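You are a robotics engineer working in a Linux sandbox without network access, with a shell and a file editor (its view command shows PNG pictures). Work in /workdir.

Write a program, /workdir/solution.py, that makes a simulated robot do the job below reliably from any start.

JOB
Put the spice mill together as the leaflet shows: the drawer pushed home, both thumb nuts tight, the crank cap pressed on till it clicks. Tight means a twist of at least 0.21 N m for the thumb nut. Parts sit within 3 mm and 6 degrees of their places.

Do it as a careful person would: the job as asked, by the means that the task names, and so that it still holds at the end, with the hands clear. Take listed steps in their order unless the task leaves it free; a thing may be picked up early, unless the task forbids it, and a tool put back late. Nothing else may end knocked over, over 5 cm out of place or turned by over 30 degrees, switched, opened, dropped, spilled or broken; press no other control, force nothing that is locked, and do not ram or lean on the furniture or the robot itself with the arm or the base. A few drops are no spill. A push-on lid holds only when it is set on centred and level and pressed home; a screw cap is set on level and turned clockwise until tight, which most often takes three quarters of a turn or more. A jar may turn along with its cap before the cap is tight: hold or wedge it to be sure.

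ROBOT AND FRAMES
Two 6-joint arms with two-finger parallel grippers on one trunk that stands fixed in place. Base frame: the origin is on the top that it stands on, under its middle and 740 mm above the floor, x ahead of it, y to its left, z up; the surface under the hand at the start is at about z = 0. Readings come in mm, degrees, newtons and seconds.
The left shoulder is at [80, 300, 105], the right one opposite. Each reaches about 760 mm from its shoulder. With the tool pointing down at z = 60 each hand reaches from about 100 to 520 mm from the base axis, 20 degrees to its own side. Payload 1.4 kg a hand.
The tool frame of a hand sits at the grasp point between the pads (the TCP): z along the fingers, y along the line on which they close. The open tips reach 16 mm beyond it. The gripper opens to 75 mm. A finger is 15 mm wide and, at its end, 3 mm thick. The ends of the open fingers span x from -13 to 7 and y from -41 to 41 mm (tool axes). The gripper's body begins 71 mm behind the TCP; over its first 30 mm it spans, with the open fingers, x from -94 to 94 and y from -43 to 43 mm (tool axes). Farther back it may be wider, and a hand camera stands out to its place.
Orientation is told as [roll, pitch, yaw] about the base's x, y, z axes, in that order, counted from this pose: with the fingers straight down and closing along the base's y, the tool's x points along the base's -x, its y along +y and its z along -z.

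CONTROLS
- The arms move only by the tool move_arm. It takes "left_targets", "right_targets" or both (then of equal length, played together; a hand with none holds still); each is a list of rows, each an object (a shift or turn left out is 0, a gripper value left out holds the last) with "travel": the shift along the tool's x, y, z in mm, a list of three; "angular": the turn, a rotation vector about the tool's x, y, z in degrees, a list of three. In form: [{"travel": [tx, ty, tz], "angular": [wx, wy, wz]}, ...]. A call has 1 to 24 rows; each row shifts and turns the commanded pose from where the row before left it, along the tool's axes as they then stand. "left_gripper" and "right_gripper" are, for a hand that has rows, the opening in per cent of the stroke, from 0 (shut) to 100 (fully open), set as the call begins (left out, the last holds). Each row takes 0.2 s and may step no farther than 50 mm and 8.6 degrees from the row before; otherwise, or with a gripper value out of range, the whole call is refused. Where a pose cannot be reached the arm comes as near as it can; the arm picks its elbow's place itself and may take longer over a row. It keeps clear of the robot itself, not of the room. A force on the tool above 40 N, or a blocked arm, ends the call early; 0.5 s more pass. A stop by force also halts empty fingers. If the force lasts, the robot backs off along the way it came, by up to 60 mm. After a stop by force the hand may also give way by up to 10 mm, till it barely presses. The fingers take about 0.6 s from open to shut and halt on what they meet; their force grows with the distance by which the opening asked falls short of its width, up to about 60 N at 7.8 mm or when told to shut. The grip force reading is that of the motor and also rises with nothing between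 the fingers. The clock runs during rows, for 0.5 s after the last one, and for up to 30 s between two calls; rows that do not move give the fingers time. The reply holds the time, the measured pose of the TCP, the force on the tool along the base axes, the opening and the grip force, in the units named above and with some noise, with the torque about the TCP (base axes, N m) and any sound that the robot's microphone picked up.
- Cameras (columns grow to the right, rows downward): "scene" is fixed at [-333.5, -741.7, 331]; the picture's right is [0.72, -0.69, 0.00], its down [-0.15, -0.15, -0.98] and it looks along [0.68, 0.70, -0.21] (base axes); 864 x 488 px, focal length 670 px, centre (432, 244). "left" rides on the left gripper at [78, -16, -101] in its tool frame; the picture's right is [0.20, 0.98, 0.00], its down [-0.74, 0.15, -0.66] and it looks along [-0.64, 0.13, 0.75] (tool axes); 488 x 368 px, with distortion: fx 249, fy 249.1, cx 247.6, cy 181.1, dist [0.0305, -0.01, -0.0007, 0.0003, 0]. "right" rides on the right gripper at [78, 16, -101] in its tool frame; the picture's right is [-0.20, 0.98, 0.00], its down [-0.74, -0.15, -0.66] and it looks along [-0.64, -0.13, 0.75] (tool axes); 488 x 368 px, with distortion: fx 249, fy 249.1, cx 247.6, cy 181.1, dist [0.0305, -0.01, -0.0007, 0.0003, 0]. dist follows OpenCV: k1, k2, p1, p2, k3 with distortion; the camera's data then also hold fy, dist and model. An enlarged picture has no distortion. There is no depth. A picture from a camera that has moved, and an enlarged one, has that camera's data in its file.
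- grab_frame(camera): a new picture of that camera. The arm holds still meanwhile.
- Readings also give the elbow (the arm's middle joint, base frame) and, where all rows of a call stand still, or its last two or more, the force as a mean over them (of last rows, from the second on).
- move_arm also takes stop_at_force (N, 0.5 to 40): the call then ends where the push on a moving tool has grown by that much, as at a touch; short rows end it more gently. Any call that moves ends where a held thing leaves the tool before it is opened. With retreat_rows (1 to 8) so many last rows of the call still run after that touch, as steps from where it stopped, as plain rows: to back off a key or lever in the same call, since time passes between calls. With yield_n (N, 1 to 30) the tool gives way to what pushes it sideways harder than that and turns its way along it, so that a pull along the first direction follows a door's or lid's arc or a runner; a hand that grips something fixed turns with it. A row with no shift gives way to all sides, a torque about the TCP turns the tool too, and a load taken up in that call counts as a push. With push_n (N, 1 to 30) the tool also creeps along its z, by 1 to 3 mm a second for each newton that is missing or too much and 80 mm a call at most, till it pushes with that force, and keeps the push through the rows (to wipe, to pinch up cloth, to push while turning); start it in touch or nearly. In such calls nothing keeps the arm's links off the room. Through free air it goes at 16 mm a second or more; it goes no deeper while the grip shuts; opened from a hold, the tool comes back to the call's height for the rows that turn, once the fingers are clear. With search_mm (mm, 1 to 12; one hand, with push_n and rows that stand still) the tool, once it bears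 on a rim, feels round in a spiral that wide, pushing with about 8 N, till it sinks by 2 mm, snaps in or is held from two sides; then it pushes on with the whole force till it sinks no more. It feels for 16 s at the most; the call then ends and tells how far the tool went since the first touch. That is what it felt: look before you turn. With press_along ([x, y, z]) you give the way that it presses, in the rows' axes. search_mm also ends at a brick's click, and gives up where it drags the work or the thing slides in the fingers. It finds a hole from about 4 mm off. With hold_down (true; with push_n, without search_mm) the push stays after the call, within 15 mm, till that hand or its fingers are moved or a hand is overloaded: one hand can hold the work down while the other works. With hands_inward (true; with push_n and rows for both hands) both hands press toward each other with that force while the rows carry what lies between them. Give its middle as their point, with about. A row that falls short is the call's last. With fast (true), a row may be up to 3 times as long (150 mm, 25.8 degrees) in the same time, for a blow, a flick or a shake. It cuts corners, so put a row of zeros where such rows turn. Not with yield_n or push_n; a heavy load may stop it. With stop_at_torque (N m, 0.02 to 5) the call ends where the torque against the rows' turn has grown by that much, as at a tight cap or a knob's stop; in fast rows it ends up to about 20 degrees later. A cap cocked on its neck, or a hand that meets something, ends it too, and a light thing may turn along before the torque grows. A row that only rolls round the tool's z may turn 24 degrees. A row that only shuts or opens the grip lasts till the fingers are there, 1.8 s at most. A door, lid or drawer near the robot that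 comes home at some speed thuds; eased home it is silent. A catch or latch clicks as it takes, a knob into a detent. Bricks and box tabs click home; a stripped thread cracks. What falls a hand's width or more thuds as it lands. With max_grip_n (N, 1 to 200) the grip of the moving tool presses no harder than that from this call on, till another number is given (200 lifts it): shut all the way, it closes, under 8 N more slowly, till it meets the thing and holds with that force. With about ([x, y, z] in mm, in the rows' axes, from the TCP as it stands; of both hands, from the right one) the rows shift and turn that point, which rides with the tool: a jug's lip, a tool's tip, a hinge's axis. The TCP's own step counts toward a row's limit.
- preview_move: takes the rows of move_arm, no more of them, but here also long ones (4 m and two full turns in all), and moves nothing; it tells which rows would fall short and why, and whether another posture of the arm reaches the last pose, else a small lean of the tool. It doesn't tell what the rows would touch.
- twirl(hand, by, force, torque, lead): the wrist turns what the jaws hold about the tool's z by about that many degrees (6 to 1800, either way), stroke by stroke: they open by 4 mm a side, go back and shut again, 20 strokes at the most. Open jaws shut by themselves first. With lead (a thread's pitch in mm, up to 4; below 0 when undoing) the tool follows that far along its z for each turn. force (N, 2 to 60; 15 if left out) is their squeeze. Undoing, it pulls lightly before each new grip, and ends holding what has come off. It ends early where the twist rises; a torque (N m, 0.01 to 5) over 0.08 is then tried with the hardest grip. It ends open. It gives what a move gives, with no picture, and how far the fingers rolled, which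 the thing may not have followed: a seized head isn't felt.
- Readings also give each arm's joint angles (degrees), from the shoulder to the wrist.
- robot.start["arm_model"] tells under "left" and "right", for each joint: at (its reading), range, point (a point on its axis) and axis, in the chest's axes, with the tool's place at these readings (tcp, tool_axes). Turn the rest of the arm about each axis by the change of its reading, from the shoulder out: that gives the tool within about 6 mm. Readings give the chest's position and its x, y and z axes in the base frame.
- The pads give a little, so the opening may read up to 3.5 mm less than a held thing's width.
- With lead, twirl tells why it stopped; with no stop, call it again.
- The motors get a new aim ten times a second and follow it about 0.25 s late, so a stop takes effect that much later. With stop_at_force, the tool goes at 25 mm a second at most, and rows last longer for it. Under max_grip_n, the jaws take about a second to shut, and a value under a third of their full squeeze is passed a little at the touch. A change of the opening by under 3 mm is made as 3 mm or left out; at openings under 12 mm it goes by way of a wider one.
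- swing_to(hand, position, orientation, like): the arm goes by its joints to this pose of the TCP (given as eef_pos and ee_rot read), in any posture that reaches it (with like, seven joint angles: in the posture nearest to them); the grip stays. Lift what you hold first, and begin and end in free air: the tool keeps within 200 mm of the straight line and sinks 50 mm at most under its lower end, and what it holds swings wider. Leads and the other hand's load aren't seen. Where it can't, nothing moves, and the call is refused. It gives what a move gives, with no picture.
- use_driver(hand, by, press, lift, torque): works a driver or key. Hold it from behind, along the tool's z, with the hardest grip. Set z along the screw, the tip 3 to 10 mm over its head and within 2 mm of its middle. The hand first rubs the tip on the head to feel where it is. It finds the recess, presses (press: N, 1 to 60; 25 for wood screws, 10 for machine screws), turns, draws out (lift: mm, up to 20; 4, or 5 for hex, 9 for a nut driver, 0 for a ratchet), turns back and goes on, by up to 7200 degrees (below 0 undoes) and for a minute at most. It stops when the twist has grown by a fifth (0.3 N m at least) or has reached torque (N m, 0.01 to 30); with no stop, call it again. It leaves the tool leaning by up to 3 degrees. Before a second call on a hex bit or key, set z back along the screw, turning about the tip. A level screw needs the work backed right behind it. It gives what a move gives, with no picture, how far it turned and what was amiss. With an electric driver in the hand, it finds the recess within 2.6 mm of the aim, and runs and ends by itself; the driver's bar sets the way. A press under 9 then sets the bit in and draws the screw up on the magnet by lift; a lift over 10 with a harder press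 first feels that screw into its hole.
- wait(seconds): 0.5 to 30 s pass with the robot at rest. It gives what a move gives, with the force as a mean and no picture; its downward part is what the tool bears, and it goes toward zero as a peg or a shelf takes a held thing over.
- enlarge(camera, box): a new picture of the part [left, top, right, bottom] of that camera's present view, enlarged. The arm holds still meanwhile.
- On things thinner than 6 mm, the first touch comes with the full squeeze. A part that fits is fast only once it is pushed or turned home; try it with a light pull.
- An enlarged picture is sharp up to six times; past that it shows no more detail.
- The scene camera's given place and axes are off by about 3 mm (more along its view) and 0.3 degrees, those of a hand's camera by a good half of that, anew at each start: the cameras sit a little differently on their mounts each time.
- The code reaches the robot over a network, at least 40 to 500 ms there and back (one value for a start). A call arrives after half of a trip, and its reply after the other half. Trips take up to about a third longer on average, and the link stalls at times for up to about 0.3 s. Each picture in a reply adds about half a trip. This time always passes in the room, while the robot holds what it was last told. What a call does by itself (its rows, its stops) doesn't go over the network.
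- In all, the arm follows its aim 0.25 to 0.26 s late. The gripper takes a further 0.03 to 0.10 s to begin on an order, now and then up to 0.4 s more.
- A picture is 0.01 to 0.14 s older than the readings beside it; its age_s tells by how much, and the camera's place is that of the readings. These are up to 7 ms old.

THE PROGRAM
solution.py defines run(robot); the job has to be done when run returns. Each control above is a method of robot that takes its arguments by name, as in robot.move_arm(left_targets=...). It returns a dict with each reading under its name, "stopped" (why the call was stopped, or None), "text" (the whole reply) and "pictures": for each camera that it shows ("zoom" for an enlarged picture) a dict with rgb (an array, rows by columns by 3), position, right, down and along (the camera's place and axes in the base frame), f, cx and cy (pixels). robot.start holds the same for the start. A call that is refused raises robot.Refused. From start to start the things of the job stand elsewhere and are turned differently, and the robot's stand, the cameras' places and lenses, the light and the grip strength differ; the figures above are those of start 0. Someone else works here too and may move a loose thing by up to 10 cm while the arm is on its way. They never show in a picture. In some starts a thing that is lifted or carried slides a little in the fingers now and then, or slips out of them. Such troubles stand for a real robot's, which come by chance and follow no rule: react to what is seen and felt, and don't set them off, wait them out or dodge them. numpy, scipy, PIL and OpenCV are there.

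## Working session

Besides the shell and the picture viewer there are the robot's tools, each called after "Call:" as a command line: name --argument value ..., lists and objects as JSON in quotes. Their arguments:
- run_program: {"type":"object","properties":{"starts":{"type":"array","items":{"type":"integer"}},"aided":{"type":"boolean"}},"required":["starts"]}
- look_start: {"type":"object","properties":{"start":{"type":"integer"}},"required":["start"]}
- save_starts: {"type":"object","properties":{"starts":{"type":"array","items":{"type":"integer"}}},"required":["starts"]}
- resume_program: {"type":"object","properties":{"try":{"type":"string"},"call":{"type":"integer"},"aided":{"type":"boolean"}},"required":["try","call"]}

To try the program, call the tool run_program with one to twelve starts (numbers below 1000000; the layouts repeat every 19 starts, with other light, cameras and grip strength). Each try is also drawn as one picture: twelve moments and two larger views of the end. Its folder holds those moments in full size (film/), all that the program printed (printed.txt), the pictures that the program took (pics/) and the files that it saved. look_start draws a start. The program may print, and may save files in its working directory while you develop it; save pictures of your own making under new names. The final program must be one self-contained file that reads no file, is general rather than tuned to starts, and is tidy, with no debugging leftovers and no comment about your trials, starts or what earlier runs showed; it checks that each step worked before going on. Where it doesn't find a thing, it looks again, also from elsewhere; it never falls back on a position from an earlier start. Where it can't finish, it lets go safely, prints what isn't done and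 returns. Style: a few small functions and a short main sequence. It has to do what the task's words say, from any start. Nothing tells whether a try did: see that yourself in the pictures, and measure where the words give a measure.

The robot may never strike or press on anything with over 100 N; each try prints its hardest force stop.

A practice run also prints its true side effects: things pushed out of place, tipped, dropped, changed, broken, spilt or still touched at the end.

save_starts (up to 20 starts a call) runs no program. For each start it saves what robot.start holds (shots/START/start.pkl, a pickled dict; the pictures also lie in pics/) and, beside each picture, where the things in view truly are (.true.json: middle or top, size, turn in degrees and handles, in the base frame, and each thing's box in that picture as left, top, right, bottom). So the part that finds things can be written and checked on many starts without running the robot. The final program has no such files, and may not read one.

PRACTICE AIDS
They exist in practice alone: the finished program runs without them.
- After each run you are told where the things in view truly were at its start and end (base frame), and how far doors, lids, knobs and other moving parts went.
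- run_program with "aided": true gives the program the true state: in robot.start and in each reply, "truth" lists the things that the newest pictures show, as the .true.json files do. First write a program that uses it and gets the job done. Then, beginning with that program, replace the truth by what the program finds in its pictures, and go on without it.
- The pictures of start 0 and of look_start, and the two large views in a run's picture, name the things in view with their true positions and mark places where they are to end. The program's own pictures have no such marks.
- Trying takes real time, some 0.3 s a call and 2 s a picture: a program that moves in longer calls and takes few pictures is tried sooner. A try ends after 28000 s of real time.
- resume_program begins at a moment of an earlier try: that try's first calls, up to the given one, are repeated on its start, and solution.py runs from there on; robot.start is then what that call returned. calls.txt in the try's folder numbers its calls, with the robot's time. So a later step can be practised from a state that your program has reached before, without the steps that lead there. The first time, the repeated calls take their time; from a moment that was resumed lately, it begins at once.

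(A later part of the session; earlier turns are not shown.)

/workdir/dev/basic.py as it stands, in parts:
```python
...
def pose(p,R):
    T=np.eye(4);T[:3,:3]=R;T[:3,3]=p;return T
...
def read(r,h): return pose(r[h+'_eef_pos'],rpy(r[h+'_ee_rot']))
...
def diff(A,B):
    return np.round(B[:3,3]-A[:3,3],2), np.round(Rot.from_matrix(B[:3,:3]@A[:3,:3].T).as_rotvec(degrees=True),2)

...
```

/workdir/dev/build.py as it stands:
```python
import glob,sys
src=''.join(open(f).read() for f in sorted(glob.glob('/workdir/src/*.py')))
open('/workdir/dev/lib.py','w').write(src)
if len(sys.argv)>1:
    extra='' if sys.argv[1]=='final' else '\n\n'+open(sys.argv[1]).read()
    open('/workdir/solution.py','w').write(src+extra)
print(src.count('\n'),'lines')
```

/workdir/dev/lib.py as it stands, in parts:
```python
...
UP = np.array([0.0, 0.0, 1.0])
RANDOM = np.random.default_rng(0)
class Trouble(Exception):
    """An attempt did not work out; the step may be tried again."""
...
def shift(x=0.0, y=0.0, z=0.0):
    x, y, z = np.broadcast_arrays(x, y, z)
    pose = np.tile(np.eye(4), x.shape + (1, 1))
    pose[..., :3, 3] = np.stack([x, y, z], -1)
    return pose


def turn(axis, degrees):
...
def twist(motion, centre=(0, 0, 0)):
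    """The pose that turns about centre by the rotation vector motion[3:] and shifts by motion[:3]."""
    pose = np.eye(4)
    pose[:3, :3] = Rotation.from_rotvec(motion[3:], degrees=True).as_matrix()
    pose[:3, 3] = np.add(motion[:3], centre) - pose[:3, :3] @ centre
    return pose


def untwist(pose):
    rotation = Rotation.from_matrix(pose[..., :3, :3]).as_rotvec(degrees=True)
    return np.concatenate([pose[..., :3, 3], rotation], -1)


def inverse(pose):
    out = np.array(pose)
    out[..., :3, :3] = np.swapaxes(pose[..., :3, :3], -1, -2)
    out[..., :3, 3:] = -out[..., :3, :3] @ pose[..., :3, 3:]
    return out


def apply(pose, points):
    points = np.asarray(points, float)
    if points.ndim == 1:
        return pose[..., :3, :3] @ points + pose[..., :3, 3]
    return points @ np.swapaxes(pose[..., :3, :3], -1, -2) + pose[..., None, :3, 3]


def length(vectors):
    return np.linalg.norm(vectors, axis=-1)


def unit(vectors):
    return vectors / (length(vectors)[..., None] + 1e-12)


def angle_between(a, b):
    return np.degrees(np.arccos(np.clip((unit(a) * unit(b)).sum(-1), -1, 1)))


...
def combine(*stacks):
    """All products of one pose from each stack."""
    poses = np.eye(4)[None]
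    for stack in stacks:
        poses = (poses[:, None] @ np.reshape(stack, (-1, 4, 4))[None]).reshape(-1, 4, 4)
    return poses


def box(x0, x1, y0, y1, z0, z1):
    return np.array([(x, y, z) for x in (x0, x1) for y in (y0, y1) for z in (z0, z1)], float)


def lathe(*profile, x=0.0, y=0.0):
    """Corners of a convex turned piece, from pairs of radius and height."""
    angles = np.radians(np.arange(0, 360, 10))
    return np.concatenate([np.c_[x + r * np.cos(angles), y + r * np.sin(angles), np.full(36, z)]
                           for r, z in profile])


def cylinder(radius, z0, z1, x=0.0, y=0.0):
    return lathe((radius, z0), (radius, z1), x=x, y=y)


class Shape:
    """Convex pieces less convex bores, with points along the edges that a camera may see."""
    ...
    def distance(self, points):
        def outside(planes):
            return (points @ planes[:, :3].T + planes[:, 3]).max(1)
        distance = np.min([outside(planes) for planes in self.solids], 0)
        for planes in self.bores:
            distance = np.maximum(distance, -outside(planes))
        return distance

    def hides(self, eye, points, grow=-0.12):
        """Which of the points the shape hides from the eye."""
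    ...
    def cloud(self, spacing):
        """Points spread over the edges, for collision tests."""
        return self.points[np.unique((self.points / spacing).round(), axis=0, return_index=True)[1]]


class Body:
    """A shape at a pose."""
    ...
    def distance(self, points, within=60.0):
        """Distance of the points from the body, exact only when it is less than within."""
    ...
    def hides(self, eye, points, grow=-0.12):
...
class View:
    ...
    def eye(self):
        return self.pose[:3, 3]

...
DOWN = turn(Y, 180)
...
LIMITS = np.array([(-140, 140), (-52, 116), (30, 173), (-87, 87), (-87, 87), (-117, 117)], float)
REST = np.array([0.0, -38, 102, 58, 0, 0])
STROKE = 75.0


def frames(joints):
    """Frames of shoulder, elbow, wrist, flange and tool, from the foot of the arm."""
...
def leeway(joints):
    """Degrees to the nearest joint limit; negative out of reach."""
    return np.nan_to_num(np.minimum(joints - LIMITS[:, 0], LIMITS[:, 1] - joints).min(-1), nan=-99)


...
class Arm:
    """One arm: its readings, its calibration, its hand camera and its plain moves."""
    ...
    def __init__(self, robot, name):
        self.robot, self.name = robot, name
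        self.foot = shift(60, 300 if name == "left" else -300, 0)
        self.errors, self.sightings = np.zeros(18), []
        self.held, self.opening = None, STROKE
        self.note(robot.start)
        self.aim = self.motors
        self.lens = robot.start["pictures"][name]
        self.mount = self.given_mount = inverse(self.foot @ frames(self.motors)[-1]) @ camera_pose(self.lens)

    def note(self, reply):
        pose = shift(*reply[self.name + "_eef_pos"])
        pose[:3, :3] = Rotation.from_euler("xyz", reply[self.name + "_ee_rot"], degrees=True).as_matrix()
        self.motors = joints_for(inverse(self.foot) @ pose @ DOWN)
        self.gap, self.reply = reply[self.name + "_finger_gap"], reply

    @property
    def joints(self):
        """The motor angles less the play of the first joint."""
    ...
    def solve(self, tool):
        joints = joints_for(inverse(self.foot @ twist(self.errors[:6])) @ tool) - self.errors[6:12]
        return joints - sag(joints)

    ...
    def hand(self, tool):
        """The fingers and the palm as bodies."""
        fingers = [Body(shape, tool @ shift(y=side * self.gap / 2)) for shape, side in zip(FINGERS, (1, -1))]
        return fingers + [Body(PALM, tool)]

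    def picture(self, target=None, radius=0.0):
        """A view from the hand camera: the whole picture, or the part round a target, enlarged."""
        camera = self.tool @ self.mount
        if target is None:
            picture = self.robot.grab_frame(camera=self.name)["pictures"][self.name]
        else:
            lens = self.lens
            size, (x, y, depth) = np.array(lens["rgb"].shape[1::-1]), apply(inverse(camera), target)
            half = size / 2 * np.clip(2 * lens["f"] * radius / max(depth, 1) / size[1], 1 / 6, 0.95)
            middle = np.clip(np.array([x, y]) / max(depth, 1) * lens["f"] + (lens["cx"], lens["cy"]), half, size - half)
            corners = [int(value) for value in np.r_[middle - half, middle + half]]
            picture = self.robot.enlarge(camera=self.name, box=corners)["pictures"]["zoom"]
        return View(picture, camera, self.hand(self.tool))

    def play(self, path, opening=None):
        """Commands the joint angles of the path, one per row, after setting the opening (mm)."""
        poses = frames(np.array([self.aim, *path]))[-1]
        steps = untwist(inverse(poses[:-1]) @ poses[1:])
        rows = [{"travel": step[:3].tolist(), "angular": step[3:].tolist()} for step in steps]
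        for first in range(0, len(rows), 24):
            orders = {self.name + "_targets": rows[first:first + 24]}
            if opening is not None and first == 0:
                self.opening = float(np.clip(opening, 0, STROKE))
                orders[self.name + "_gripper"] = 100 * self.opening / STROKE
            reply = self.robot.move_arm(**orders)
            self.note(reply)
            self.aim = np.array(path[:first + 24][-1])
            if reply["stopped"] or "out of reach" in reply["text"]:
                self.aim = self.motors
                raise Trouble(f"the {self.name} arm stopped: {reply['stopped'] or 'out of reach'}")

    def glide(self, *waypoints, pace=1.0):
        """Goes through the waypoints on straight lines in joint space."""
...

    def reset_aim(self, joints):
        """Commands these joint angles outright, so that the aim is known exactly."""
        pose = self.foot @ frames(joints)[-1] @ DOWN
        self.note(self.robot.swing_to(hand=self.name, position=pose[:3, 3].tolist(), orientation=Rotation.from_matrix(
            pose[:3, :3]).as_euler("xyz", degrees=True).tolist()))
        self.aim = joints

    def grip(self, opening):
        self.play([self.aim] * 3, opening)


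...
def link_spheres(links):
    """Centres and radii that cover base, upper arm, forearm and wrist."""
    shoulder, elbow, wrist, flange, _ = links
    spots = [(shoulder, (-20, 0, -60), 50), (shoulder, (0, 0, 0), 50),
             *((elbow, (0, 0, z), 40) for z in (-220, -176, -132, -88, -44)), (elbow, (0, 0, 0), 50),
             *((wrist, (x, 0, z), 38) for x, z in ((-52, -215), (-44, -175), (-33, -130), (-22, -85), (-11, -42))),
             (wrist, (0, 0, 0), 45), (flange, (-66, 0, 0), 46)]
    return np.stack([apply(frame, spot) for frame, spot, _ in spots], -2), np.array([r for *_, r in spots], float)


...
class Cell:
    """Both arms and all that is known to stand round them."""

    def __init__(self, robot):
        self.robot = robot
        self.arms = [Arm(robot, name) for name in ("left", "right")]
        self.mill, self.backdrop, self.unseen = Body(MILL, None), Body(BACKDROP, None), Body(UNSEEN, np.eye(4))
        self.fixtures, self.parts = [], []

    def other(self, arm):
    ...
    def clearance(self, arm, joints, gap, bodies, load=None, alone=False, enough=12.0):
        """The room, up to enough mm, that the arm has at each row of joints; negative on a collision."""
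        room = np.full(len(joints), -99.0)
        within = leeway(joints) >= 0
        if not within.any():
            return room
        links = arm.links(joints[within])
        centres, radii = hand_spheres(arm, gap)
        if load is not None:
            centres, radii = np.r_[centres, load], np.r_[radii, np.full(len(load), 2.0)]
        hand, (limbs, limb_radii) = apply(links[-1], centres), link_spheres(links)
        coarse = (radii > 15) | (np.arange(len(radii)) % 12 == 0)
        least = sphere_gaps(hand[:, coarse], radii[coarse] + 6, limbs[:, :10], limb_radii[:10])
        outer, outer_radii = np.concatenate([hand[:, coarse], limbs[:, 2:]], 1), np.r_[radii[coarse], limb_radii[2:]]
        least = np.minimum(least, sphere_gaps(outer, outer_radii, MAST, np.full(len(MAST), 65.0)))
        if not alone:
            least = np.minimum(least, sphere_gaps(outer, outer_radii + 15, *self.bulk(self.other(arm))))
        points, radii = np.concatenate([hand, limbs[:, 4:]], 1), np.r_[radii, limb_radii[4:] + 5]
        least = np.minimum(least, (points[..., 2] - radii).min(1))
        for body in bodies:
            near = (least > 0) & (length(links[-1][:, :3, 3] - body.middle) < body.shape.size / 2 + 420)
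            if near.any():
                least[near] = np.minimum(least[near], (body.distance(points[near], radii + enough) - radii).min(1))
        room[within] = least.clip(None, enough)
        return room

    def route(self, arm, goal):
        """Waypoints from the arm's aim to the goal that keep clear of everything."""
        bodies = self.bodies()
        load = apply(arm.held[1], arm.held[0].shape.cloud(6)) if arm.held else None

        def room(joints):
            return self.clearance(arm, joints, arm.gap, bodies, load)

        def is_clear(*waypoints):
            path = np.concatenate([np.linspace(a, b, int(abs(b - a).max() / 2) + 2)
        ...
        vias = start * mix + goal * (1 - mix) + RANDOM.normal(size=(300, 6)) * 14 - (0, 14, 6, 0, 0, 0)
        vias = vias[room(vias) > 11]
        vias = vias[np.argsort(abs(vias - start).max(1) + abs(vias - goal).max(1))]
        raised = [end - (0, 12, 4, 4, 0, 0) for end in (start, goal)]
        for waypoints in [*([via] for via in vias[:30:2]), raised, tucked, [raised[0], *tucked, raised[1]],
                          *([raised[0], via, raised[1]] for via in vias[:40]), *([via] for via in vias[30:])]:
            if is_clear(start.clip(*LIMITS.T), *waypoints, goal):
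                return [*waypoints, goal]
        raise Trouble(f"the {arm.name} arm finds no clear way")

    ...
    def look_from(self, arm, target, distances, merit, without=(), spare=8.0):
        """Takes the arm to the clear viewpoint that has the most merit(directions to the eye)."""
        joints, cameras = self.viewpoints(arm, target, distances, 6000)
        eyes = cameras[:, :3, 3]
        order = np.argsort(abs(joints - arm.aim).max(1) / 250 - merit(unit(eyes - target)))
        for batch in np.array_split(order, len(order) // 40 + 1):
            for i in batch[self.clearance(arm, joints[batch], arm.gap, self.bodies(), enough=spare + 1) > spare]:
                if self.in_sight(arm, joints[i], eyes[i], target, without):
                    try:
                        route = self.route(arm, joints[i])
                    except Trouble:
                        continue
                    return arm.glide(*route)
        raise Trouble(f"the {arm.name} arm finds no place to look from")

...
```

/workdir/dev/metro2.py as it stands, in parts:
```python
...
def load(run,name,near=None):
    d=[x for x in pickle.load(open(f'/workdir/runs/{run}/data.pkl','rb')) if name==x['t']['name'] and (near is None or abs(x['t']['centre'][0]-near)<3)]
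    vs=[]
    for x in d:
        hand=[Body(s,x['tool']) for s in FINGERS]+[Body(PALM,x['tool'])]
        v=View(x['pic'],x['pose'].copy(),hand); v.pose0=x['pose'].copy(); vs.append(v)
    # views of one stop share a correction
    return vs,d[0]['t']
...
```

```bash
cd /workdir; cat > src/20_models.py <<'E'


# ---------------------------------------------------------------- models

ROD_Y, ROD_TOP, SHAFT_TOP, DECK, BOARD_TOP = 48.0, 175.0, 199.0, 72.0, 12.0
RODS = (ROD_Y, -ROD_Y)


def drum(radius, z0, z1, bevel=0.5):
    return lathe((radius - bevel, z0), (radius, z0 + bevel), (radius, z1 - bevel), (radius - bevel, z1))


def mouth(radius, z, depth):
    """The chamfer of a bore that goes on from height z in the direction of depth."""
    return lathe((radius + abs(depth), z), (radius, z + depth))


def tube(radius, bore, height):
    return Shape([drum(radius, 0, height)], [cylinder(bore, 0, height), mouth(bore, 0, 1), mouth(bore, height, -1)])


MILL = Shape(
    [box(-54.9, 54.9, -65.9, 65.9, 62.2, DECK), box(-94.4, 60.9, -71.4, 71.4, 3.2, 11.3),
     box(-51.4, 51.4, 30.5, 61.7, 11.3, 62.2), box(-51.4, 51.4, -61.7, -30.5, 11.3, 62.2),
     box(-50.75, -36.6, -35.2, 35.2, 71, DECK + 0.04), *(cylinder(2.75, DECK, ROD_TOP - 0.3, y=y) for y in RODS)],
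    [cylinder(7.05, 62.2, DECK), *(cylinder(2.6, 62.2, DECK, x=x) for x in (15.5, -15.5))], step=2)
DRAWER = Shape(
    [box(0, 86.5, -28.2, 28.2, 0, 35.5), box(-5.6, 0, -35.7, 35.7, 0, 45.6),
     *(apply(shift(z=25.8) @ turn(Y, -90), piece)
       for piece in (cylinder(4.7, 5.6, 22), lathe((5, 21.8), (8.7, 26), (8.7, 31), (4.5, 35.3))))],
    [box(4.2, 83.3, -24.2, 24.2, 3, 35.5)], step=2)
BUSH = Shape([drum(6.5, 0, 9), drum(12, 8, 17)], [cylinder(4.3, 0, 17), mouth(4.3, 17, -1.2)], step=1)
SHAFT = Shape([lathe((2.7, 0), (4, 1.7), (4, 14)), lathe((16, 14), (6.6, 36)), cylinder(4, 36, 115.5),
               box(-2.85, 2.85, -2.85, 2.85, 115.5, 122), lathe((2.45, 122), (2.45, 130.7), (1.5, 132))], step=1)
BURR = Shape([drum(29, 0, 38), box(-11, 11, -60, 60, 0, 8)],
             [cylinder(19.9, 0, 38), cylinder(26, 34, 38), *(cylinder(3.75, 0, 8, y=y) for y in RODS)])
HOPPER = Shape([drum(25.3, 0, 48)], [cylinder(22.1, 0, 48)])
PILLAR, SPACER, RING = tube(8, 3.5, 72), tube(9, 4.5, 14), tube(17, 4.5, 9)
BRIDGE = Shape([box(-11, 11, -60, 60, 0, 8)], [cylinder(4.5, 0, 8), *(cylinder(3.5, 0, 8, y=y) for y in RODS)])
NUT = Shape([drum(8, 0, 5), drum(14, 4, 14)], [cylinder(3.3, 0, 14), mouth(3.3, 0, 1), mouth(3.3, 14, -1)], step=1)
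CRANK = Shape([box(-11, 11, -11, 11, 0, 8), box(-7, 7, -77, -10, 0, 8), cylinder(5, 8, 16, y=-69.3),
               lathe((5, 14.5), (11.7, 26), (11.7, 34.6), (10.7, 37.8), (3.8, 42), y=-69.3)],
              [box(-3.3, 3.3, -3.3, 3.3, 0, 8)])
CAP = Shape([lathe((9.5, 0), (10, 0.5), (10, 13), (5, 17))], [cylinder(2.9, 0, 9), mouth(2.9, 0, 1)], step=1)

BOARD = box(-145, 145, -120, 120, 2, BOARD_TOP)
BURR_BOARD = Shape([BOARD, cylinder(11.6, BOARD_TOP, 20.3, -90, -70), cylinder(9, BOARD_TOP, 28, 90, -70)], step=4)
PARTS_BOARD = Shape([BOARD, *(box(x - 20, x + 20, y - 3.8, y + 3.8, BOARD_TOP, 20)
                              for x, y in ((-100, 60), (-100, 0), (35, 55), (35, -5))),
                     *(cylinder(2.75, BOARD_TOP, 40, 100, y) for y in (-20, -80))], step=4)
UNSEEN = Shape([box(110, 600, -750, 750, 0, 150)], step=99)
BACKDROP = Shape([np.array([(x + 0.5 * z, y, z) for x in (140, 400) for y in (-600, 600) for z in (0, 330)])], step=99)
MAST = Shape([cylinder(65, 0, 130), np.r_[cylinder(60, 90, 100), cylinder(60, 540, 550, x=-160)]], step=99)

FINGER_Z, FINGER_BACK, FINGER_THICK = (-80, -50, -33, -10, 16), (-98, -98, -60, -30, -6), (25, 25, 18, 7, 2.2)
FINGER_RIBS = [box(x, 6, 0, thick, z, z) for z, x, thick in zip(FINGER_Z, FINGER_BACK, FINGER_THICK)]
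FINGERS = [Shape([np.concatenate(ribs) * (1, side, 1) for ribs in (FINGER_RIBS[:4], FINGER_RIBS[3:])], step=99)
           for side in (1, -1)]
PALM = Shape([box(-98, 7, -43, 43, -90, -57)], step=99)
LIMBS = [Shape(pieces, step=99) for pieces in (
    [box(-70, 50, -50, 50, -105, 50)], [box(-45, 45, -45, 45, -264, 45)],
    [np.r_[box(-92, -12, -40, 40, -250, -215), box(-42, 42, -42, 42, 0, 42)]], [box(-110, 42, -42, 42, -74, 42)],
    [cylinder(38, -205, -90, x=-44), box(-108, 0, -24, 24, -124, -90), box(0, 108, -38, 38, -132, -84)])]
E
python3 - <<'E'
import re
p='/workdir/src/40_arm.py'; s=open(p).read()
s=s.replace('''STROKE = 75.0
''','''FRICTION = np.array([0.33, 0.6, 0.3, 0.45, 0.35, 0.4])
STROKE = 75.0
''')
s=s.replace('''        self.errors, self.sightings = np.zeros(18), []
        self.held, self.opening = None, STROKE
''','''        self.errors, self.sightings, self.bias = np.zeros(18), [], np.zeros(6)
        self.load, self.in_hand = None, np.eye(4)
''')
s=s.replace('''        self.gap, self.reply = reply[self.name + "_finger_gap"], reply
''','''        self.gap, self.reply = reply[self.name + "_finger_gap"], reply
        if self.load:
            self.load.pose = self.tool @ self.in_hand
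''')
s=s.replace('''        self.note(robot.start)
        self.aim = self.motors
''','''        self.note(robot.start)
        self.aim = self.motors
''')
s=s.replace('''    def picture(self,''','''    def bodies(self, joints):
        links = self.links(joints)
        return [Body(shape, frame) for shape, frame in zip(LIMBS, links)] + self.hand(links[-1])

    def picture(self,''')
s=s.replace('''    def play(self, path, opening=None):''','''    def play(self, path, opening=None, **options):''')
s=s.replace('''                self.opening = float(np.clip(opening, 0, STROKE))
                orders[self.name + "_gripper"] = 100 * self.opening / STROKE
            reply = self.robot.move_arm(**orders)
            self.note(reply)
            self.aim = np.array(path[:first + 24][-1])
''','''                orders[self.name + "_gripper"] = float(np.clip(100 * opening / STROKE, 0, 100))
            reply = self.robot.move_arm(**orders, **options)
            self.aim = np.array(path[:first + 24][-1])
            self.note(reply)
''')
s=s.replace('''    def reset_aim(self''','''    def line(self, *tools, step=10.0, opening=None):
        """Goes through the poses on straight lines, each joint led by as much as its friction holds it back."""
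        poses = [self.tool]
        for tool in tools:
            start, way = poses[-1], untwist(inverse(poses[-1]) @ tool)
            rows = int(max(length(way[:3]), 3 * length(way[3:])) / step) + 1
            poses += [start @ twist(way * (k + 1) / rows) for k in range(rows)]
        path = self.solve(np.array(poses))
        if leeway(path[1:]).min() < -1:
            raise Trouble(f"the {self.name} arm cannot reach that far")
        path = path[1:] + FRICTION * np.tanh(np.diff(path, axis=0) / 0.1) + self.bias
        self.play([(self.aim + path[0]) / 2, *path], opening)

    def reach(self, tool, tolerance=1.0, tries=3):
        """Goes straight to the pose through free air, and nudges till it is there."""
        for _ in range(tries):
            self.line(tool)
            self.bias = (self.bias + 0.4 * (self.solve(tool) - self.joints)).clip(-1, 1)
            miss = untwist(inverse(tool) @ self.tool)
            if length(miss[:3]) < tolerance and length(miss[3:]) < tolerance:
                return

    def reset_aim(self''')
s=s.replace('''        self.note(self.robot.swing_to(hand=self.name, position=pose[:3, 3].tolist(), orientation=Rotation.from_matrix(
            pose[:3, :3]).as_euler("xyz", degrees=True).tolist()))
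        self.aim = joints
''','''        angles = Rotation.from_matrix(pose[:3, :3]).as_euler("xyz", degrees=True)
        self.aim = joints
        self.note(self.robot.swing_to(hand=self.name, position=pose[:3, 3].tolist(), orientation=angles.tolist()))
''')
s=s.replace('''        self.play([self.aim] * 3, opening)''','''        self.play([self.aim] * 2, opening)''')
open(p,'w').write(s)
E
cat > src/50_cell.py <<'E'


# ---------------------------------------------------------------- keeping clear

def finger_spheres():
    rows = []
    for z in (14.9, 11, 7, 2, -4, -11, -20, -30, -42):
        radius, back = max(1.5, 0.62 * np.interp(z, FINGER_Z, FINGER_THICK)), np.interp(z, FINGER_Z, FINGER_BACK)
        count = int((6 - back) / max(3.5, 1.6 * radius)) + 1
        rows += [(x, radius, z, radius) for x in np.linspace(6 - 0.7 * radius, back + 0.9 * radius, count)]
    return np.array(rows)


FINGER_SPHERES = finger_spheres()
HAND_SPHERES = np.array([
    *FINGER_SPHERES, *(FINGER_SPHERES * (1, -1, 1, 1)),
    *((x, y, -63.5, 6.5) for x in np.linspace(-91, 2, 9) for y in np.linspace(-39, 39, 8)),
    *((x, y, -82, 19) for x in np.linspace(-80, -9, 4) for y in (-28, 0, 28)),
    *((-44, 0, z, 37) for z in (-105, -130, -155, -180)), (-85, 0, -100, 24)])
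JAW_SIDES = np.r_[np.repeat((0.5, -0.5), len(FINGER_SPHERES)), np.zeros(len(HAND_SPHERES) - 2 * len(FINGER_SPHERES))]


def hand_spheres(arm, gaps, cargo):
    """Centres in the tool frame, for each gap, and radii that cover the hand, its camera and its cargo."""
    camera = apply(arm.mount, (0, 0, -10))
    centres = HAND_SPHERES[:, :3] + np.multiply.outer(np.outer(gaps, JAW_SIDES), (0, 1, 0))
    rest = np.r_[np.linspace((-16, 0, -121), camera, 8), cargo]
    return (np.concatenate([centres, np.broadcast_to(rest, (len(gaps), *rest.shape))], 1),
            np.r_[HAND_SPHERES[:, 3], [11] * 7, 23, np.full(len(cargo), 2.0)])


def link_spheres(links):
    """Centres and radii that cover base, upper arm, forearm and wrist."""
    shoulder, elbow, wrist, flange, _ = links
    spots = [(shoulder, (-20, 0, -60), 50), (shoulder, (0, 0, 0), 50),
             *((elbow, (0, 0, z), 40) for z in (-220, -176, -132, -88, -44)), (elbow, (0, 0, 0), 50),
             *((wrist, (x, 0, z), 38) for x, z in ((-52, -215), (-44, -175), (-33, -130), (-22, -85), (-11, -42))),
             (wrist, (0, 0, 0), 45), (flange, (-66, 0, 0), 46)]
    return np.stack([apply(frame, spot) for frame, spot, _ in spots], -2), np.array([r for *_, r in spots], float)


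def clearance(arm, joints, gaps, bodies, cargo=np.zeros((0, 3)), enough=12.0):
    """The room, up to enough mm, that the arm has at each row of joints; negative on a collision."""
    room = np.full(len(joints), -99.0)
    within = leeway(joints) >= 0
    if not within.any():
        return room
    links = arm.links(joints[within])
    centres, radii = hand_spheres(arm, np.broadcast_to(gaps, len(joints))[within], cargo)
    hand, (limbs, limb_radii) = apply(links[-1], centres), link_spheres(links)
    coarse = (radii > 15) | (np.arange(len(radii)) % 9 == 0)
    least = (length(hand[:, coarse, None] - limbs[:, None, :10]) - radii[coarse, None] - limb_radii[:10]).min((1, 2)) - 6
    points, radii = np.concatenate([hand, limbs[:, 4:]], 1), np.r_[radii, limb_radii[4:] + 5]
    least = np.minimum(least, (points[..., 2] - radii).min(1))
    for body in bodies:
        near = (least > 0) & (body.distance(points[:, coarse.sum() // 2], 0) < 420)
        if near.any():
            least[near] = np.minimum(least[near], (body.distance(points[near], radii + enough) - radii).min(1))
    room[within] = least.clip(None, enough)
    return room


class Cell:
    """Both arms and all that is known to stand round them."""

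    def __init__(self, robot):
        self.arms = [Arm(robot, name) for name in ("left", "right")]
        self.mill, self.backdrop, self.unseen = Body(MILL, None), Body(BACKDROP, None), Body(UNSEEN, np.eye(4))
        self.boards = [Body(BURR_BOARD, None), Body(PARTS_BOARD, None)]
        self.parts = parts_list()

    def other(self, arm):
        return self.arms[arm is self.arms[0]]

    def things(self, *without):
        things = [self.mill, *self.boards, *self.parts, self.backdrop, self.unseen, Body(MAST, np.eye(4))]
        return [body for body in things if body.pose is not None and body not in without]

    def around(self, arm, *without):
        """All that this arm may run into."""
        other = self.other(arm)
        return self.things(arm.load, *without) + other.bodies(other.joints)

    def route(self, arm, goal):
        """Waypoints from the arm's aim to the goal that keep clear of everything."""
        bodies = self.around(arm)
        cargo = apply(arm.in_hand, arm.load.shape.cloud(6)) if arm.load else np.zeros((0, 3))

        def room(joints):
            return clearance(arm, joints, arm.gap, bodies, cargo)

        def is_clear(*waypoints):
            path = np.concatenate([np.linspace(a, b, int(abs(b - a).max() / 2) + 2)
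                                   for a, b in zip(waypoints, waypoints[1:])])
            tools = frames(path)[-1][:, :3, 3]
            needed = np.minimum(np.minimum(ends[0] - 1 + length(tools - tools[0]) / 10,
                                           ends[1] - 1 + length(tools - tools[-1]) / 10), 11)
            return all((room(path[k::4]) >= needed[k::4]).all() for k in range(min(4, len(path))))

        start = arm.aim.clip(*LIMITS.T)
        ends = room(np.array([start, goal])).clip(None, 3)
        if is_clear(start, goal):
            return [goal]
        tucked = [np.r_[end[0], REST[1:4], end[4:]] for end in (start, goal)]
        mix = RANDOM.random((300, 1))
        vias = start * mix + goal * (1 - mix) + RANDOM.normal(size=(300, 6)) * 14 - (0, 14, 6, 0, 0, 0)
        vias = vias[room(vias) > 11]
        vias = vias[np.argsort(abs(vias - start).max(1) + abs(vias - goal).max(1))]
        raised = [end - (0, 12, 4, 4, 0, 0) for end in (start, goal)]
        for waypoints in [*([via] for via in vias[:30:2]), raised, tucked, [raised[0], *tucked, raised[1]],
                          *([raised[0], via, raised[1]] for via in vias[:40]), *([via] for via in vias[30:])]:
            if is_clear(start, *waypoints, goal):
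                return [*waypoints, goal]
        raise Trouble(f"the {arm.name} arm finds no clear way")

    def travel(self, arm, goal):
        arm.glide(*self.route(arm, goal), pace=0.7 if arm.load else 1.0)

    def park(self, arm):
        goal = REST + (np.sign(arm.foot[1, 3]) * 25, 0, 0, 0, 0, 0)
        if abs(goal - arm.aim).max() > 1:
            self.travel(arm, goal)

    def viewpoints(self, arm, target, distances, count=6000):
        """Joint angles and camera places that have the target in the free part of the picture."""
        spread = RANDOM.uniform(-1, 1, (7, count))
        tools = turn(Z, 180 * spread[0]) @ turn(Y, 80 * abs(spread[1])) @ DOWN @ turn(Z, 180 * spread[2])
        sight = unit(np.c_[0.2 * spread[3], -0.38 + 0.1 * spread[4], np.ones(count)])
        spots = apply(arm.mount, sight * np.interp(spread[5], (-1, 1), distances)[:, None])
        tools[:, :3, 3] = target - (tools[:, :3, :3] @ spots[..., None])[..., 0]
        joints = arm.solve(tools)
        within = leeway(joints) > 3
        return joints[within], (tools[within] @ arm.mount)[:, :3, 3]

    def look_from(self, arm, target, distances, merit, spare=10.0, keep_off=()):
        """Takes the arm to the clear viewpoint that has the most merit(directions to the eye)."""
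        joints, eyes = self.viewpoints(arm, target, distances)
        order = np.argsort(abs(joints - arm.aim).max(1) / 250 - merit(unit(eyes - target)))
        bodies = self.around(arm)
        for batch in np.array_split(order, len(order) // 40 + 1):
            for i in batch[clearance(arm, joints[batch], arm.gap, [*bodies, *keep_off], enough=spare + 1) > spare]:
                if not any(body.hides(eyes[i], target[None], 3.0)[0] and body.distance(target[None])[0] > 3
                           for body in bodies + arm.bodies(joints[i])[:3]):
                    try:
                        route = self.route(arm, joints[i])
                    except Trouble:
                        continue
                    return arm.glide(*route)
        raise Trouble(f"the {arm.name} arm finds no place to look from")
E
cat > src/45_parts.py <<'E'


# ---------------------------------------------------------------- parts

def pinches(width, z0, z1, x=0.0, y=0.0, yaw=0.0, merit=0.0):
    """Tool poses that pinch an upright strip from z0 to z1 at any pitch, with their widths and merits."""
    if z1 - z0 > 16:
        heights, spots = np.linspace(z0 + 5, z1 - 6, int((z1 - z0) / 12) + 1), shift(3, 0, -5)
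    else:
        heights, spots = (z0 + z1) / 2 + np.array([-1.0, 1.5]), shift([-1.5, 1, 3], 0, [-11.5, -9, -4])
    strip = shift(x, y) @ turn(Z, yaw)
    tools = combine(shift(z=heights), turn(Y, -np.arange(0, 181, 6)), DOWN, turn(Z, [0, 180]), spots)
    along, _, deep = np.moveaxis(apply(inverse(tools), np.arange(z0, z1, 0.5)[:, None] * UP), -1, 0)
    touch = 0.5 * ((along < 4.5) & (along > np.interp(deep, FINGER_Z, FINGER_BACK) + 2) & (abs(deep) < 14.5)).sum(1)
    level_view = 1 - abs(apply(tools[:, :3, :3] @ np.eye(4)[:3], (0.61, 0, -0.79))[:, 2])
    merits = merit + 3 * np.log(touch.clip(0.5, 14)) + 2 * level_view
    return strip @ tools[touch >= 3], np.full((touch >= 3).sum(), float(width)), merits[touch >= 3]


class Part(Body):
    """A part of the mill: how it may be held, and where and how it goes on.

    seat is its place in the mill's frame. gates are the heights at which it meets a guide on its way
    down, each with the name of that guide. It may be let go up to drop mm above its seat.
    """

    def __init__(self, name, shape, folds, strips, seat, gates, drop=0):
        super().__init__(shape, None)
        self.name, self.seat, self.gates, self.drop, self.placed = name, shift(*seat), gates, drop, False
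        self.spins = turn(Z, np.arange(folds) * 360 / folds)
        self.grasps, self.widths, self.merits = (np.concatenate(column) for column in zip(*strips))


def parts_list():
    """The parts in the leaflet's order."""
    rod, shaft, ways = (ROD_TOP, "mill"), (SHAFT_TOP, "shaft"), (0, 180)
    return [
        Part("drawer", DRAWER, 1, [pinches(56.4, 8, 35.5, x, 0, yaw) for x in (12, 20, 28) for yaw in ways],
             (-52, 0, 12), []),
        Part("bush", BUSH, 24, [pinches(24, 8, 17)], (0, 0, 64), [(DECK, "mill")]),
        Part("shaft", SHAFT, 24, [pinches(8, 40, 90)], (0, 0, 67), [(81, "bush")]),
        Part("burr", BURR, 2, [*(pinches(58, 8, 38, yaw=yaw) for yaw in range(0, 180, 15)),
                               pinches(22, 0, 8, 0, -53, 90, -2)], (0, 0, DECK), [shaft, rod], drop=24),
        Part("hopper", HOPPER, 24, [pinches(50.6, 8, 48)], (0, 0, 106), [shaft, (110, "burr")]),
        *(Part("pillar", PILLAR, 24, [pinches(16, 10, 66)], (0, y, 80), [rod], drop=12) for y in RODS),
        Part("bridge", BRIDGE, 2, [pinches(22, 0, 8, 0, y, 90, -abs(y) / 20) for y in (-26, -13, 0, 13)],
             (0, 0, 152), [shaft, rod]),
        *(Part("nut", NUT, 24, [pinches(28, 4, 14)], (0, y, 160), [rod]) for y in RODS),
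        Part("spacer", SPACER, 24, [pinches(18, 0, 14)], (0, 0, 160), [shaft]),
        Part("ring", RING, 24, [pinches(34, 0, 9)], (0, 0, 174), [shaft]),
        Part("crank", CRANK, 1, [pinches(22, 0, 8, yaw=yaw) for yaw in (90, 270)], (0, 0, 183), [shaft]),
        Part("cap", CAP, 24, [pinches(20, 0, 13)], (0, 0, 191), [shaft])]
E
cat > src/70_plan.py <<'E'


# ---------------------------------------------------------------- planning

BACK, SLACK, LIFT, HOVER = shift(z=-45), 14.0, 45.0, 12.0


def rate(arm, stations, bodies):
    """How comfortably the arm takes each candidate through the stations (tool poses, gaps); -inf if not."""
    room, margin = np.full((2, len(stations[0][0])), 99.0)
    for tools, _ in stations:
        margin = np.minimum(margin, leeway(arm.solve(tools)))
    for tools, gaps in stations:
        alive = (room > 0) & (margin > 2)
        room[alive] = np.minimum(room[alive], clearance(arm, arm.solve(tools[alive]), gaps[alive], bodies, enough=4))
    return np.where((room > 0) & (margin > 2), 3 * np.sqrt(room.clip(0)) + margin.clip(0, 15) / 5, -np.inf)


def opened(widths):
    return np.minimum(widths + SLACK, STROKE)


def rate_picks(arm, part, bodies, lift=LIFT):
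    """The rating and the tool pose of each grasp, with the part turned in its best way."""
    tools = combine(part.pose, part.spins, part.grasps)
    widths = np.tile(part.widths, len(part.spins))
    stations = [(tools, opened(widths) + 2), (tools, widths + 4), (tools @ shift(z=-20), opened(widths) + 4),
                (tools @ BACK, opened(widths) + 10)]
    ratings = rate(arm, stations, bodies + [part])
    good = np.isfinite(ratings)
    raised = [(shift(z=z) @ tools[good], widths[good]) for z in (lift / 2, lift)]
    ratings[good] += np.minimum(rate(arm, raised, bodies), 0)
    return best_spins(ratings, tools, part)


def best_spins(ratings, tools, part):
    ratings, tools = ratings.reshape(len(part.spins), -1), tools.reshape(len(part.spins), -1, 4, 4)
    return ratings.max(0), tools[ratings.argmax(0), np.arange(ratings.shape[1])]


def way_down(cell, part, drop):
    """Poses of the part from where its approach begins to where it is let go."""
    seat = cell.mill.pose @ part.seat
    if not part.gates:
        return [seat @ shift(x, 0, 3) for x in (-102, -70, -40)]
    rise = part.gates[0][0] + HOVER - seat[2, 3]
    return [seat @ shift(z=z) for z in np.linspace(rise, drop, int((rise - drop) / 30) + 2)]


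def rate_placings(cell, arm, part, grasps, widths, drop):
    """The rating and the last tool pose of each grasp, with the part turned in its best way."""
    way = [combine(pose, part.spins, grasps) for pose in way_down(cell, part, drop)]
    widths = np.tile(widths, len(part.spins))
    stations = [(way[-1], opened(widths) - 4), *((tools, widths) for tools in way),
                (way[-1] @ BACK, opened(widths) - 4), (way[0] @ BACK, widths)]
    return best_spins(rate(arm, stations, cell.things(part)) - drop / 5, way[-1], part)
E
python3 dev/build.py; cat > dev/truth.py <<'E'
import json,pickle,numpy as np
NAMES={'spice drawer':'drawer','brass bush':'bush','burr shaft':'shaft','ring burr':'burr','copper hopper':'hopper','black pillar':'pillar','bridge bar':'bridge','thumb nut':'nut','white spacer':'spacer','red grind ring':'ring','mill crank':'crank','red crank cap':'cap'}
def shots(s):
    th={}
    for c in ['scene','left','right']:
        for t in json.load(open(f'/workdir/shots/{s}/pics/000_{c}.true.json'))['things']:
            if 'size' in t: th[(t['name'],tuple(t['centre']))]=t
    return list(th.values())
def pose_of(L,t,shape):
    n=NAMES.get(t['name']); yaw=t['yaw']+{'drawer':90,'burr':90,'bridge':90,'crank':90}.get(n,0)
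    R=L.turn(L.Z,yaw)@L.turn(L.X,180 if t['tilt']>170 else 0)
    return L.shift(*t['centre'])@R@L.shift(*-shape.middle)
def seed(L,cell,truth,W=np.eye(4)):
    for t in truth:
        if 'board' in t['name']:
            cell.boards['parts' in t['name']].pose=W@L.shift(*t['centre'][:2])@L.turn(L.Z,t['yaw']+90)
        elif t['name'] in NAMES:
            free=[p for p in cell.parts if p.name==NAMES[t['name']] and p.pose is None]
            if free: free[0].pose=W@pose_of(L,t,free[0].shape); free[0].t=t
E
cat > /tmp/p.py <<'E'
import sys,time; sys.path.insert(0,'/workdir/dev')
from lib import *; import lib as L, truth, dbg
for s in map(int,sys.argv[1:]):
    class R: start=pickle.load(open(f'/workdir/shots/{s}/start.pkl','rb')) if (pickle:=__import__('pickle')) else 0
    cell=Cell(R); cell.mill.pose=cell.backdrop.pose=shift(*dbg.MILLXY[s]); cell.unseen.pose=None
    truth.seed(L,cell,truth.shots(s)); print('start',s,dbg.MILLXY[s])
    for p in cell.parts:
        t0=time.process_time(); txt=''
        for arm in cell.arms:
            known=p.pose is not None and not 5<p.t['tilt']<170
            pk=rate_picks(arm,p,cell.things(p))[0] if known else np.full(len(p.grasps),-np.inf)
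            pl=np.max([rate_placings(cell,arm,p,p.grasps,p.widths,d)[0] for d in range(0,p.drop+1,12)],0)
            tot=pk+pl+p.merits; g=tot.argmax(); G=p.grasps[g]
            txt+=f' | {arm.name[0]} pick {np.isfinite(pk).sum() if known else -1:3d} place {np.isfinite(pl).sum():3d} both {np.isfinite(tot).sum():3d}'
            if np.isfinite(tot[g]): txt+=f' [{pk[g]:.1f} {pl[g]:.1f} {p.merits[g]:.1f} tilt {angle_between(G[:3,2],-UP):.0f} {"dn" if G[2,0]<0 else "up"} z{G[2,3]:.0f}]'
        print(f'{p.name:7s}{len(p.grasps):5d} {time.process_time()-t0:.1f}s',txt)
        p.pose=cell.mill.pose@p.seat
E
python3 /tmp/p.py 4 8
```

```text
939 lines
start 4 (387.5, 10)
drawer  1116 1.1s  | l pick  85 place   4 both   0 | r pick   0 place   7 both   0
bush     372 2.2s  | l pick  49 place   1 both   0 | r pick  21 place   1 both   0
shaft    310 4.9s  | l pick  63 place  96 both  48 [7.2 9.0 9.9 tilt 54 dn z85] | r pick   2 place  94 both   2 [7.2 9.0 9.2 tilt 72 dn z73]
burr    2604 5.3s  | l pick 288 place 116 both   0 | r pick   0 place 110 both   0
hopper   248 3.1s  | l pick  70 place  35 both  11 [7.3 9.0 9.8 tilt 48 dn z43] | r pick   3 place  36 both   3 [7.3 9.0 9.7 tilt 60 dn z42]
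pillar   310 7.3s  | l pick   0 place  73 both   0 | r pick  90 place  35 both   6 [7.3 7.2 9.4 tilt 66 dn z59]
pillar   310 7.9s  | l pick   0 place  43 both   0 | r pick 104 place  51 both  26 [7.3 9.0 9.9 tilt 54 dn z61]
bridge  1488 2.3s  | l pick  40 place   8 both   0 | r pick 183 place   5 both   0
nut      372 2.5s  | l pick  -1 place 109 both   0 | r pick  -1 place  59 both   0
nut      372 4.2s  | l pick   0 place  64 both   0 | r pick  50 place  82 both  14 [7.3 9.0 7.9 tilt 48 dn z19]
spacer   372 3.9s  | l pick   2 place  18 both   2 [7.3 7.4 8.6 tilt 48 dn z17] | r pick  27 place  17 both   4 [7.3 7.4 8.6 tilt 48 dn z17]
ring     372 4.2s  | l pick   0 place  99 both   0 | r pick  12 place  95 both   3 [4.2 9.0 7.7 tilt 48 dn z15]
crank    744 0.7s  | l pick   0 place   2 both   0 | r pick 107 place   2 both   0
cap      372 3.7s  | l pick   7 place  16 both   5 [7.3 6.9 8.4 tilt 48 dn z17] | r pick  28 place  13 both   4 [7.3 6.9 8.4 tilt 48 dn z17]
start 8 (387.5, -190)
drawer  1116 1.0s  | l pick  58 place  47 both   0 | r pick   3 place  30 both   0
bush     372 2.2s  | l pick   6 place   1 both   0 | r pick   6 place   2 both   0
shaft    310 4.1s  | l pick  37 place  42 both  21 [7.2 9.0 9.9 tilt 54 dn z85] | r pick  46 place  90 both  43 [7.2 9.0 9.9 tilt 54 dn z85]
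burr    2604 2.4s  | l pick  -1 place  82 both   0 | r pick  -1 place  29 both   0
hopper   248 3.4s  | l pick  69 place  20 both   2 [7.3 9.0 9.7 tilt 60 dn z42] | r pick  15 place  25 both   7 [7.3 7.2 9.9 tilt 54 dn z43]
pillar   310 6.8s  | l pick   0 place  45 both   0 | r pick  84 place  63 both  20 [7.3 8.8 9.4 tilt 66 dn z59]
pillar   310 4.9s  | l pick   0 place   6 both   0 | r pick  73 place  73 both  33 [7.3 9.0 9.9 tilt 54 dn z61]
bridge  1488 1.4s  | l pick   0 place   4 both   0 | r pick 215 place   0 both   0
nut      372 4.7s  | l pick   0 place  66 both   0 | r pick  49 place  63 both  17 [7.3 9.0 7.9 tilt 48 dn z19]
nut      372 4.0s  | l pick   0 place  29 both   0 | r pick  50 place  55 both  19 [7.3 9.0 7.9 tilt 48 dn z19]
spacer   372 2.4s  | l pick   0 place  14 both   0 | r pick  27 place  19 both   5 [7.3 7.4 8.6 tilt 48 dn z17]
ring     372 3.3s  | l pick   0 place  52 both   0 | r pick  12 place  79 both   4 [4.1 9.0 7.7 tilt 48 dn z15]
crank    744 0.5s  | l pick   0 place   2 both   0 | r pick  88 place   0 both   0
cap      372 2.0s  | l pick   0 place  12 both   0 | r pick   8 place  15 both   4 [7.3 6.9 8.4 tilt 48 dn z17]
```

```bash
cd /workdir; cat > /tmp/q.py <<'E'
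import sys,time,pickle; sys.path.insert(0,'/workdir/dev')
from lib import *; import lib as L, truth, dbg
np.set_printoptions(linewidth=200)
class R: start=pickle.load(open(f'/workdir/shots/4/start.pkl','rb'))
cell=Cell(R)
# kinematic reach: tool tilted about x (closing axis along x), at heights
for mx,my in ((387.5,-190),(387.5,-90),(387.5,10),(387.5,110),(337.5,10),(337.5,110)):
  print('mill',mx,my)
  for arm in cell.arms:
    for z in (160,183,205,215):
        out=''
        for flip in (0,180):
            th=np.arange(-100,101,5)
            T=shift(mx,my,z)@turn(Z,90)@turn(Y,-th)@DOWN@turn(Z,flip)
            ok=leeway(arm.solve(T))>1
            out+=' '+''.join(('d' if t[2,0]<0 else 'u') if o else ('|' if a==0 else '.') for o,t,a in zip(ok,T,th))
        print(arm.name[0],z,out)
E
python3 /tmp/q.py
```

```text
mill 387.5 -190
l 160  ....................|.................... ddddddddddd.........|....................
l 183  ....................|.................... dddddddddd..........|....................
l 205  ....................|.................... ddddddddd...........|....................
l 215  ....................|.................... ddddddddd...........|....................
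r 160  ....................|dddddddddddddd...... ....................uuuuuuuuuuuuuuuu.....
r 183  ....................|....ddddddddd....... ....................|..uuuuuuuuuuuu......
r 205  ....................|.................... ....................|......uuuuuu........
r 215  ....................|.................... ....................|.........u..........
mill 387.5 -90
l 160  ....................|.................... dddddddddddddd......|....................
l 183  ....................|.................... ddddddddddddd.......|....................
l 205  ....................|.................... dddddddddddd........|....................
l 215  ....................|.................... dddddddddddd........|....................
r 160  ....................|..dddddddddddddddd.. ....................|uuuuuuuuuuuuuuu.....
r 183  ....................|...ddddddddddddddd.. ....................|.uuuuuuuuuuuuuu.....
r 205  ....................|.....ddddddddddddd.. ....................|...uuuuuuuuuuuu.....
r 215  ....................|.....ddddddddddddd.. ....................|...uuuuuuuuuuuu.....
mill 387.5 10
l 160  ....................|.................... .dddddddddddddddd...|....................
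l 183  ....................|.................... .ddddddddddddddd....|....................
l 205  ....................|.................... ddddddddddddddd.....|....................
l 215  ....................|.................... dddddddddddddd......|....................
r 160  ....................|...dddddddddddddddd. ....................|....................
r 183  ....................|....dddddddddddddddd ....................|....................
r 205  ....................|.....ddddddddddddddd ....................|....................
r 215  ....................|......dddddddddddddd ....................|....................
mill 387.5 110
l 160  ....uuuuuuuuuuuuuuuu|.................... ..ddddddddddddddddd.|....................
l 183  ....uuuuuuuuuuuuuuu.|.................... ..ddddddddddddddd...|....................
l 205  ....uuuuuuuuuuuuu...|.................... ..ddddddddddddd.....|....................
l 215  ....uuuuuuuuuuuu....|.................... ..dddddddddddd......|....................
r 160  ....................|.......ddddddddddddd ....................|....................
r 183  ....................|.......ddddddddddddd ....................|....................
r 205  ....................|........dddddddddddd ....................|....................
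r 215  ....................|........dddddddddddd ....................|....................
mill 337.5 10
l 160  ....................|.................... .ddddddddddddddddd..|....................
l 183  ....................|.................... .dddddddddddddddd...|....................
l 205  ....................|.................... dddddddddddddddd....|....................
l 215  ....................|.................... dddddddddddddddd....|....................
r 160  ....................|..ddddddddddddddddd. ....................|....................
r 183  ....................|...ddddddddddddddddd ....................|....................
r 205  ....................|....dddddddddddddddd ....................|....................
r 215  ....................|....dddddddddddddddd ....................|....................
mill 337.5 110
l 160  ....uuuuuuuuuuuuuuuu|.................... ..dddddddddddddddddd|....................
l 183  ....uuuuuuuuuuuuuuu.|.................... ..dddddddddddddddd..|....................
l 205  ....uuuuuuuuuuuuuu..|.................... ..ddddddddddddddd...|....................
l 215  ....uuuuuuuuuuuuu...|.................... ..dddddddddddddd....|....................
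r 160  ....................|.....ddddddddddddddd ....................|....................
r 183  ....................|......dddddddddddddd ....................|....................
r 205  ....................|......dddddddddddddd ....................|....................
r 215  ....................|.......ddddddddddddd ....................|....................
```

```bash
cd /workdir; cat > /tmp/q.py <<'E'
import sys,time,pickle; sys.path.insert(0,'/workdir/dev')
from lib import *; import lib as L, truth, dbg
np.set_printoptions(linewidth=200)
s=4
class R: start=pickle.load(open(f'/workdir/shots/4/start.pkl','rb'))
cell=Cell(R); cell.mill.pose=cell.backdrop.pose=shift(*dbg.MILLXY[s]); cell.unseen.pose=None
truth.seed(L,cell,truth.shots(s))
for p in cell.parts:
    if p.name in('drawer','bush','bridge','crank'):
      for arm in cell.arms[:1] if p.name in('drawer','bush') else cell.arms[1:]:
        way = [combine(pose, p.spins, p.grasps) for pose in way_down(cell, p, 0)]; w=np.tile(p.widths,len(p.spins))
        st=[(way[-1], opened(w) - 4), *((tools, w) for tools in way),(way[-1] @ BACK, opened(w) - 4), (way[0] @ BACK, w)]
        alive=np.all([leeway(arm.solve(t))>2 for t,_ in st],0); print(p.name,arm.name,[(leeway(arm.solve(t))>2).sum() for t,_ in st],alive.sum())
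        for k,(t,g) in enumerate(st):
            bad={}
            for b in [None]+cell.things(p):
                r=clearance(arm,arm.solve(t[alive]),g[alive],[b] if b else [])
                nm=getattr(b,'name',None) or ('self' if b is None else [k for k,v in vars(L).items() if v is b.shape][0])
                if (r<=0).sum()>bad.get('self',0): bad[nm]=int((r<=0).sum())
            alive[alive]=clearance(arm,arm.solve(t[alive]),g[alive],cell.things(p))>0
            print('   ',k,bad,alive.sum())
        for t in way[-1][alive][:10]: print('      ',(inverse(cell.mill.pose)@t)[:3,3].round(1),t[:3,2].round(2),t[2,0].round(2))
    p.pose=cell.mill.pose@p.seat
E
python3 /tmp/q.py
```

```text
drawer left [np.int64(165), np.int64(295), np.int64(242), np.int64(165), np.int64(224), np.int64(281)] 146
    0 {'self': 36, 'MILL': 116} 30
    1 {} 30
    2 {} 30
    3 {} 30
    4 {} 30
    5 {'MAST': 26} 4
       [-85.1   0.   39.1] [ 0.5   0.   -0.87] -0.5
       [-84.8   0.   47.8] [ 0.41  0.   -0.91] -0.41
       [-85.1   0.   47.3] [ 0.5   0.   -0.87] -0.5
       [-77.4   0.   46.8] [ 0.59  0.   -0.81] -0.59
bush left [np.int64(1484), np.int64(1294), np.int64(1484), np.int64(1052), np.int64(969)] 918
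    0 {'self': 141, 'MILL': 915, 'drawer': 187, 'hopper': 147} 3
    1 {} 3
    2 {} 3
    3 {} 3
    4 {} 3
       [-10.5   0.   83. ] [ 0.95  0.   -0.31] -0.95
       [-10.1  -2.7  83. ] [ 0.92  0.25 -0.31] -0.95
       [-10.1   2.7  83. ] [ 0.92 -0.25 -0.31] -0.95
bridge right [np.int64(316), np.int64(270), np.int64(289), np.int64(316), np.int64(293), np.int64(263)] 215
    0 {'MILL': 11, 'hopper': 187, 'pillar': 6} 28
    1 {} 28
    2 {} 28
    3 {'hopper': 23} 5
    4 {} 5
    5 {} 5
       [  0.  -33.5 166.3] [ 0.    0.74 -0.67] -0.74
       [  0.  -34.4 165.5] [ 0.    0.81 -0.59] -0.81
       [  0.  -35.2 164.5] [ 0.    0.87 -0.5 ] -0.87
       [  0.  -35.9 163.5] [ 0.    0.91 -0.41] -0.91
       [  0.  -36.5 162.5] [ 0.    0.95 -0.31] -0.95
crank right [np.int64(72), np.int64(66), np.int64(72), np.int64(66), np.int64(60)] 60
    0 {'nut': 2, 'ring': 55} 5
    1 {} 5
    2 {'ring': 3} 2
    3 {} 2
    4 {} 2
       [  0.  -11.3 191.2] [ 0.    0.99 -0.1 ] -0.99
       [  0.  -11.5 190. ] [0. 1. 0.] -1.0
```

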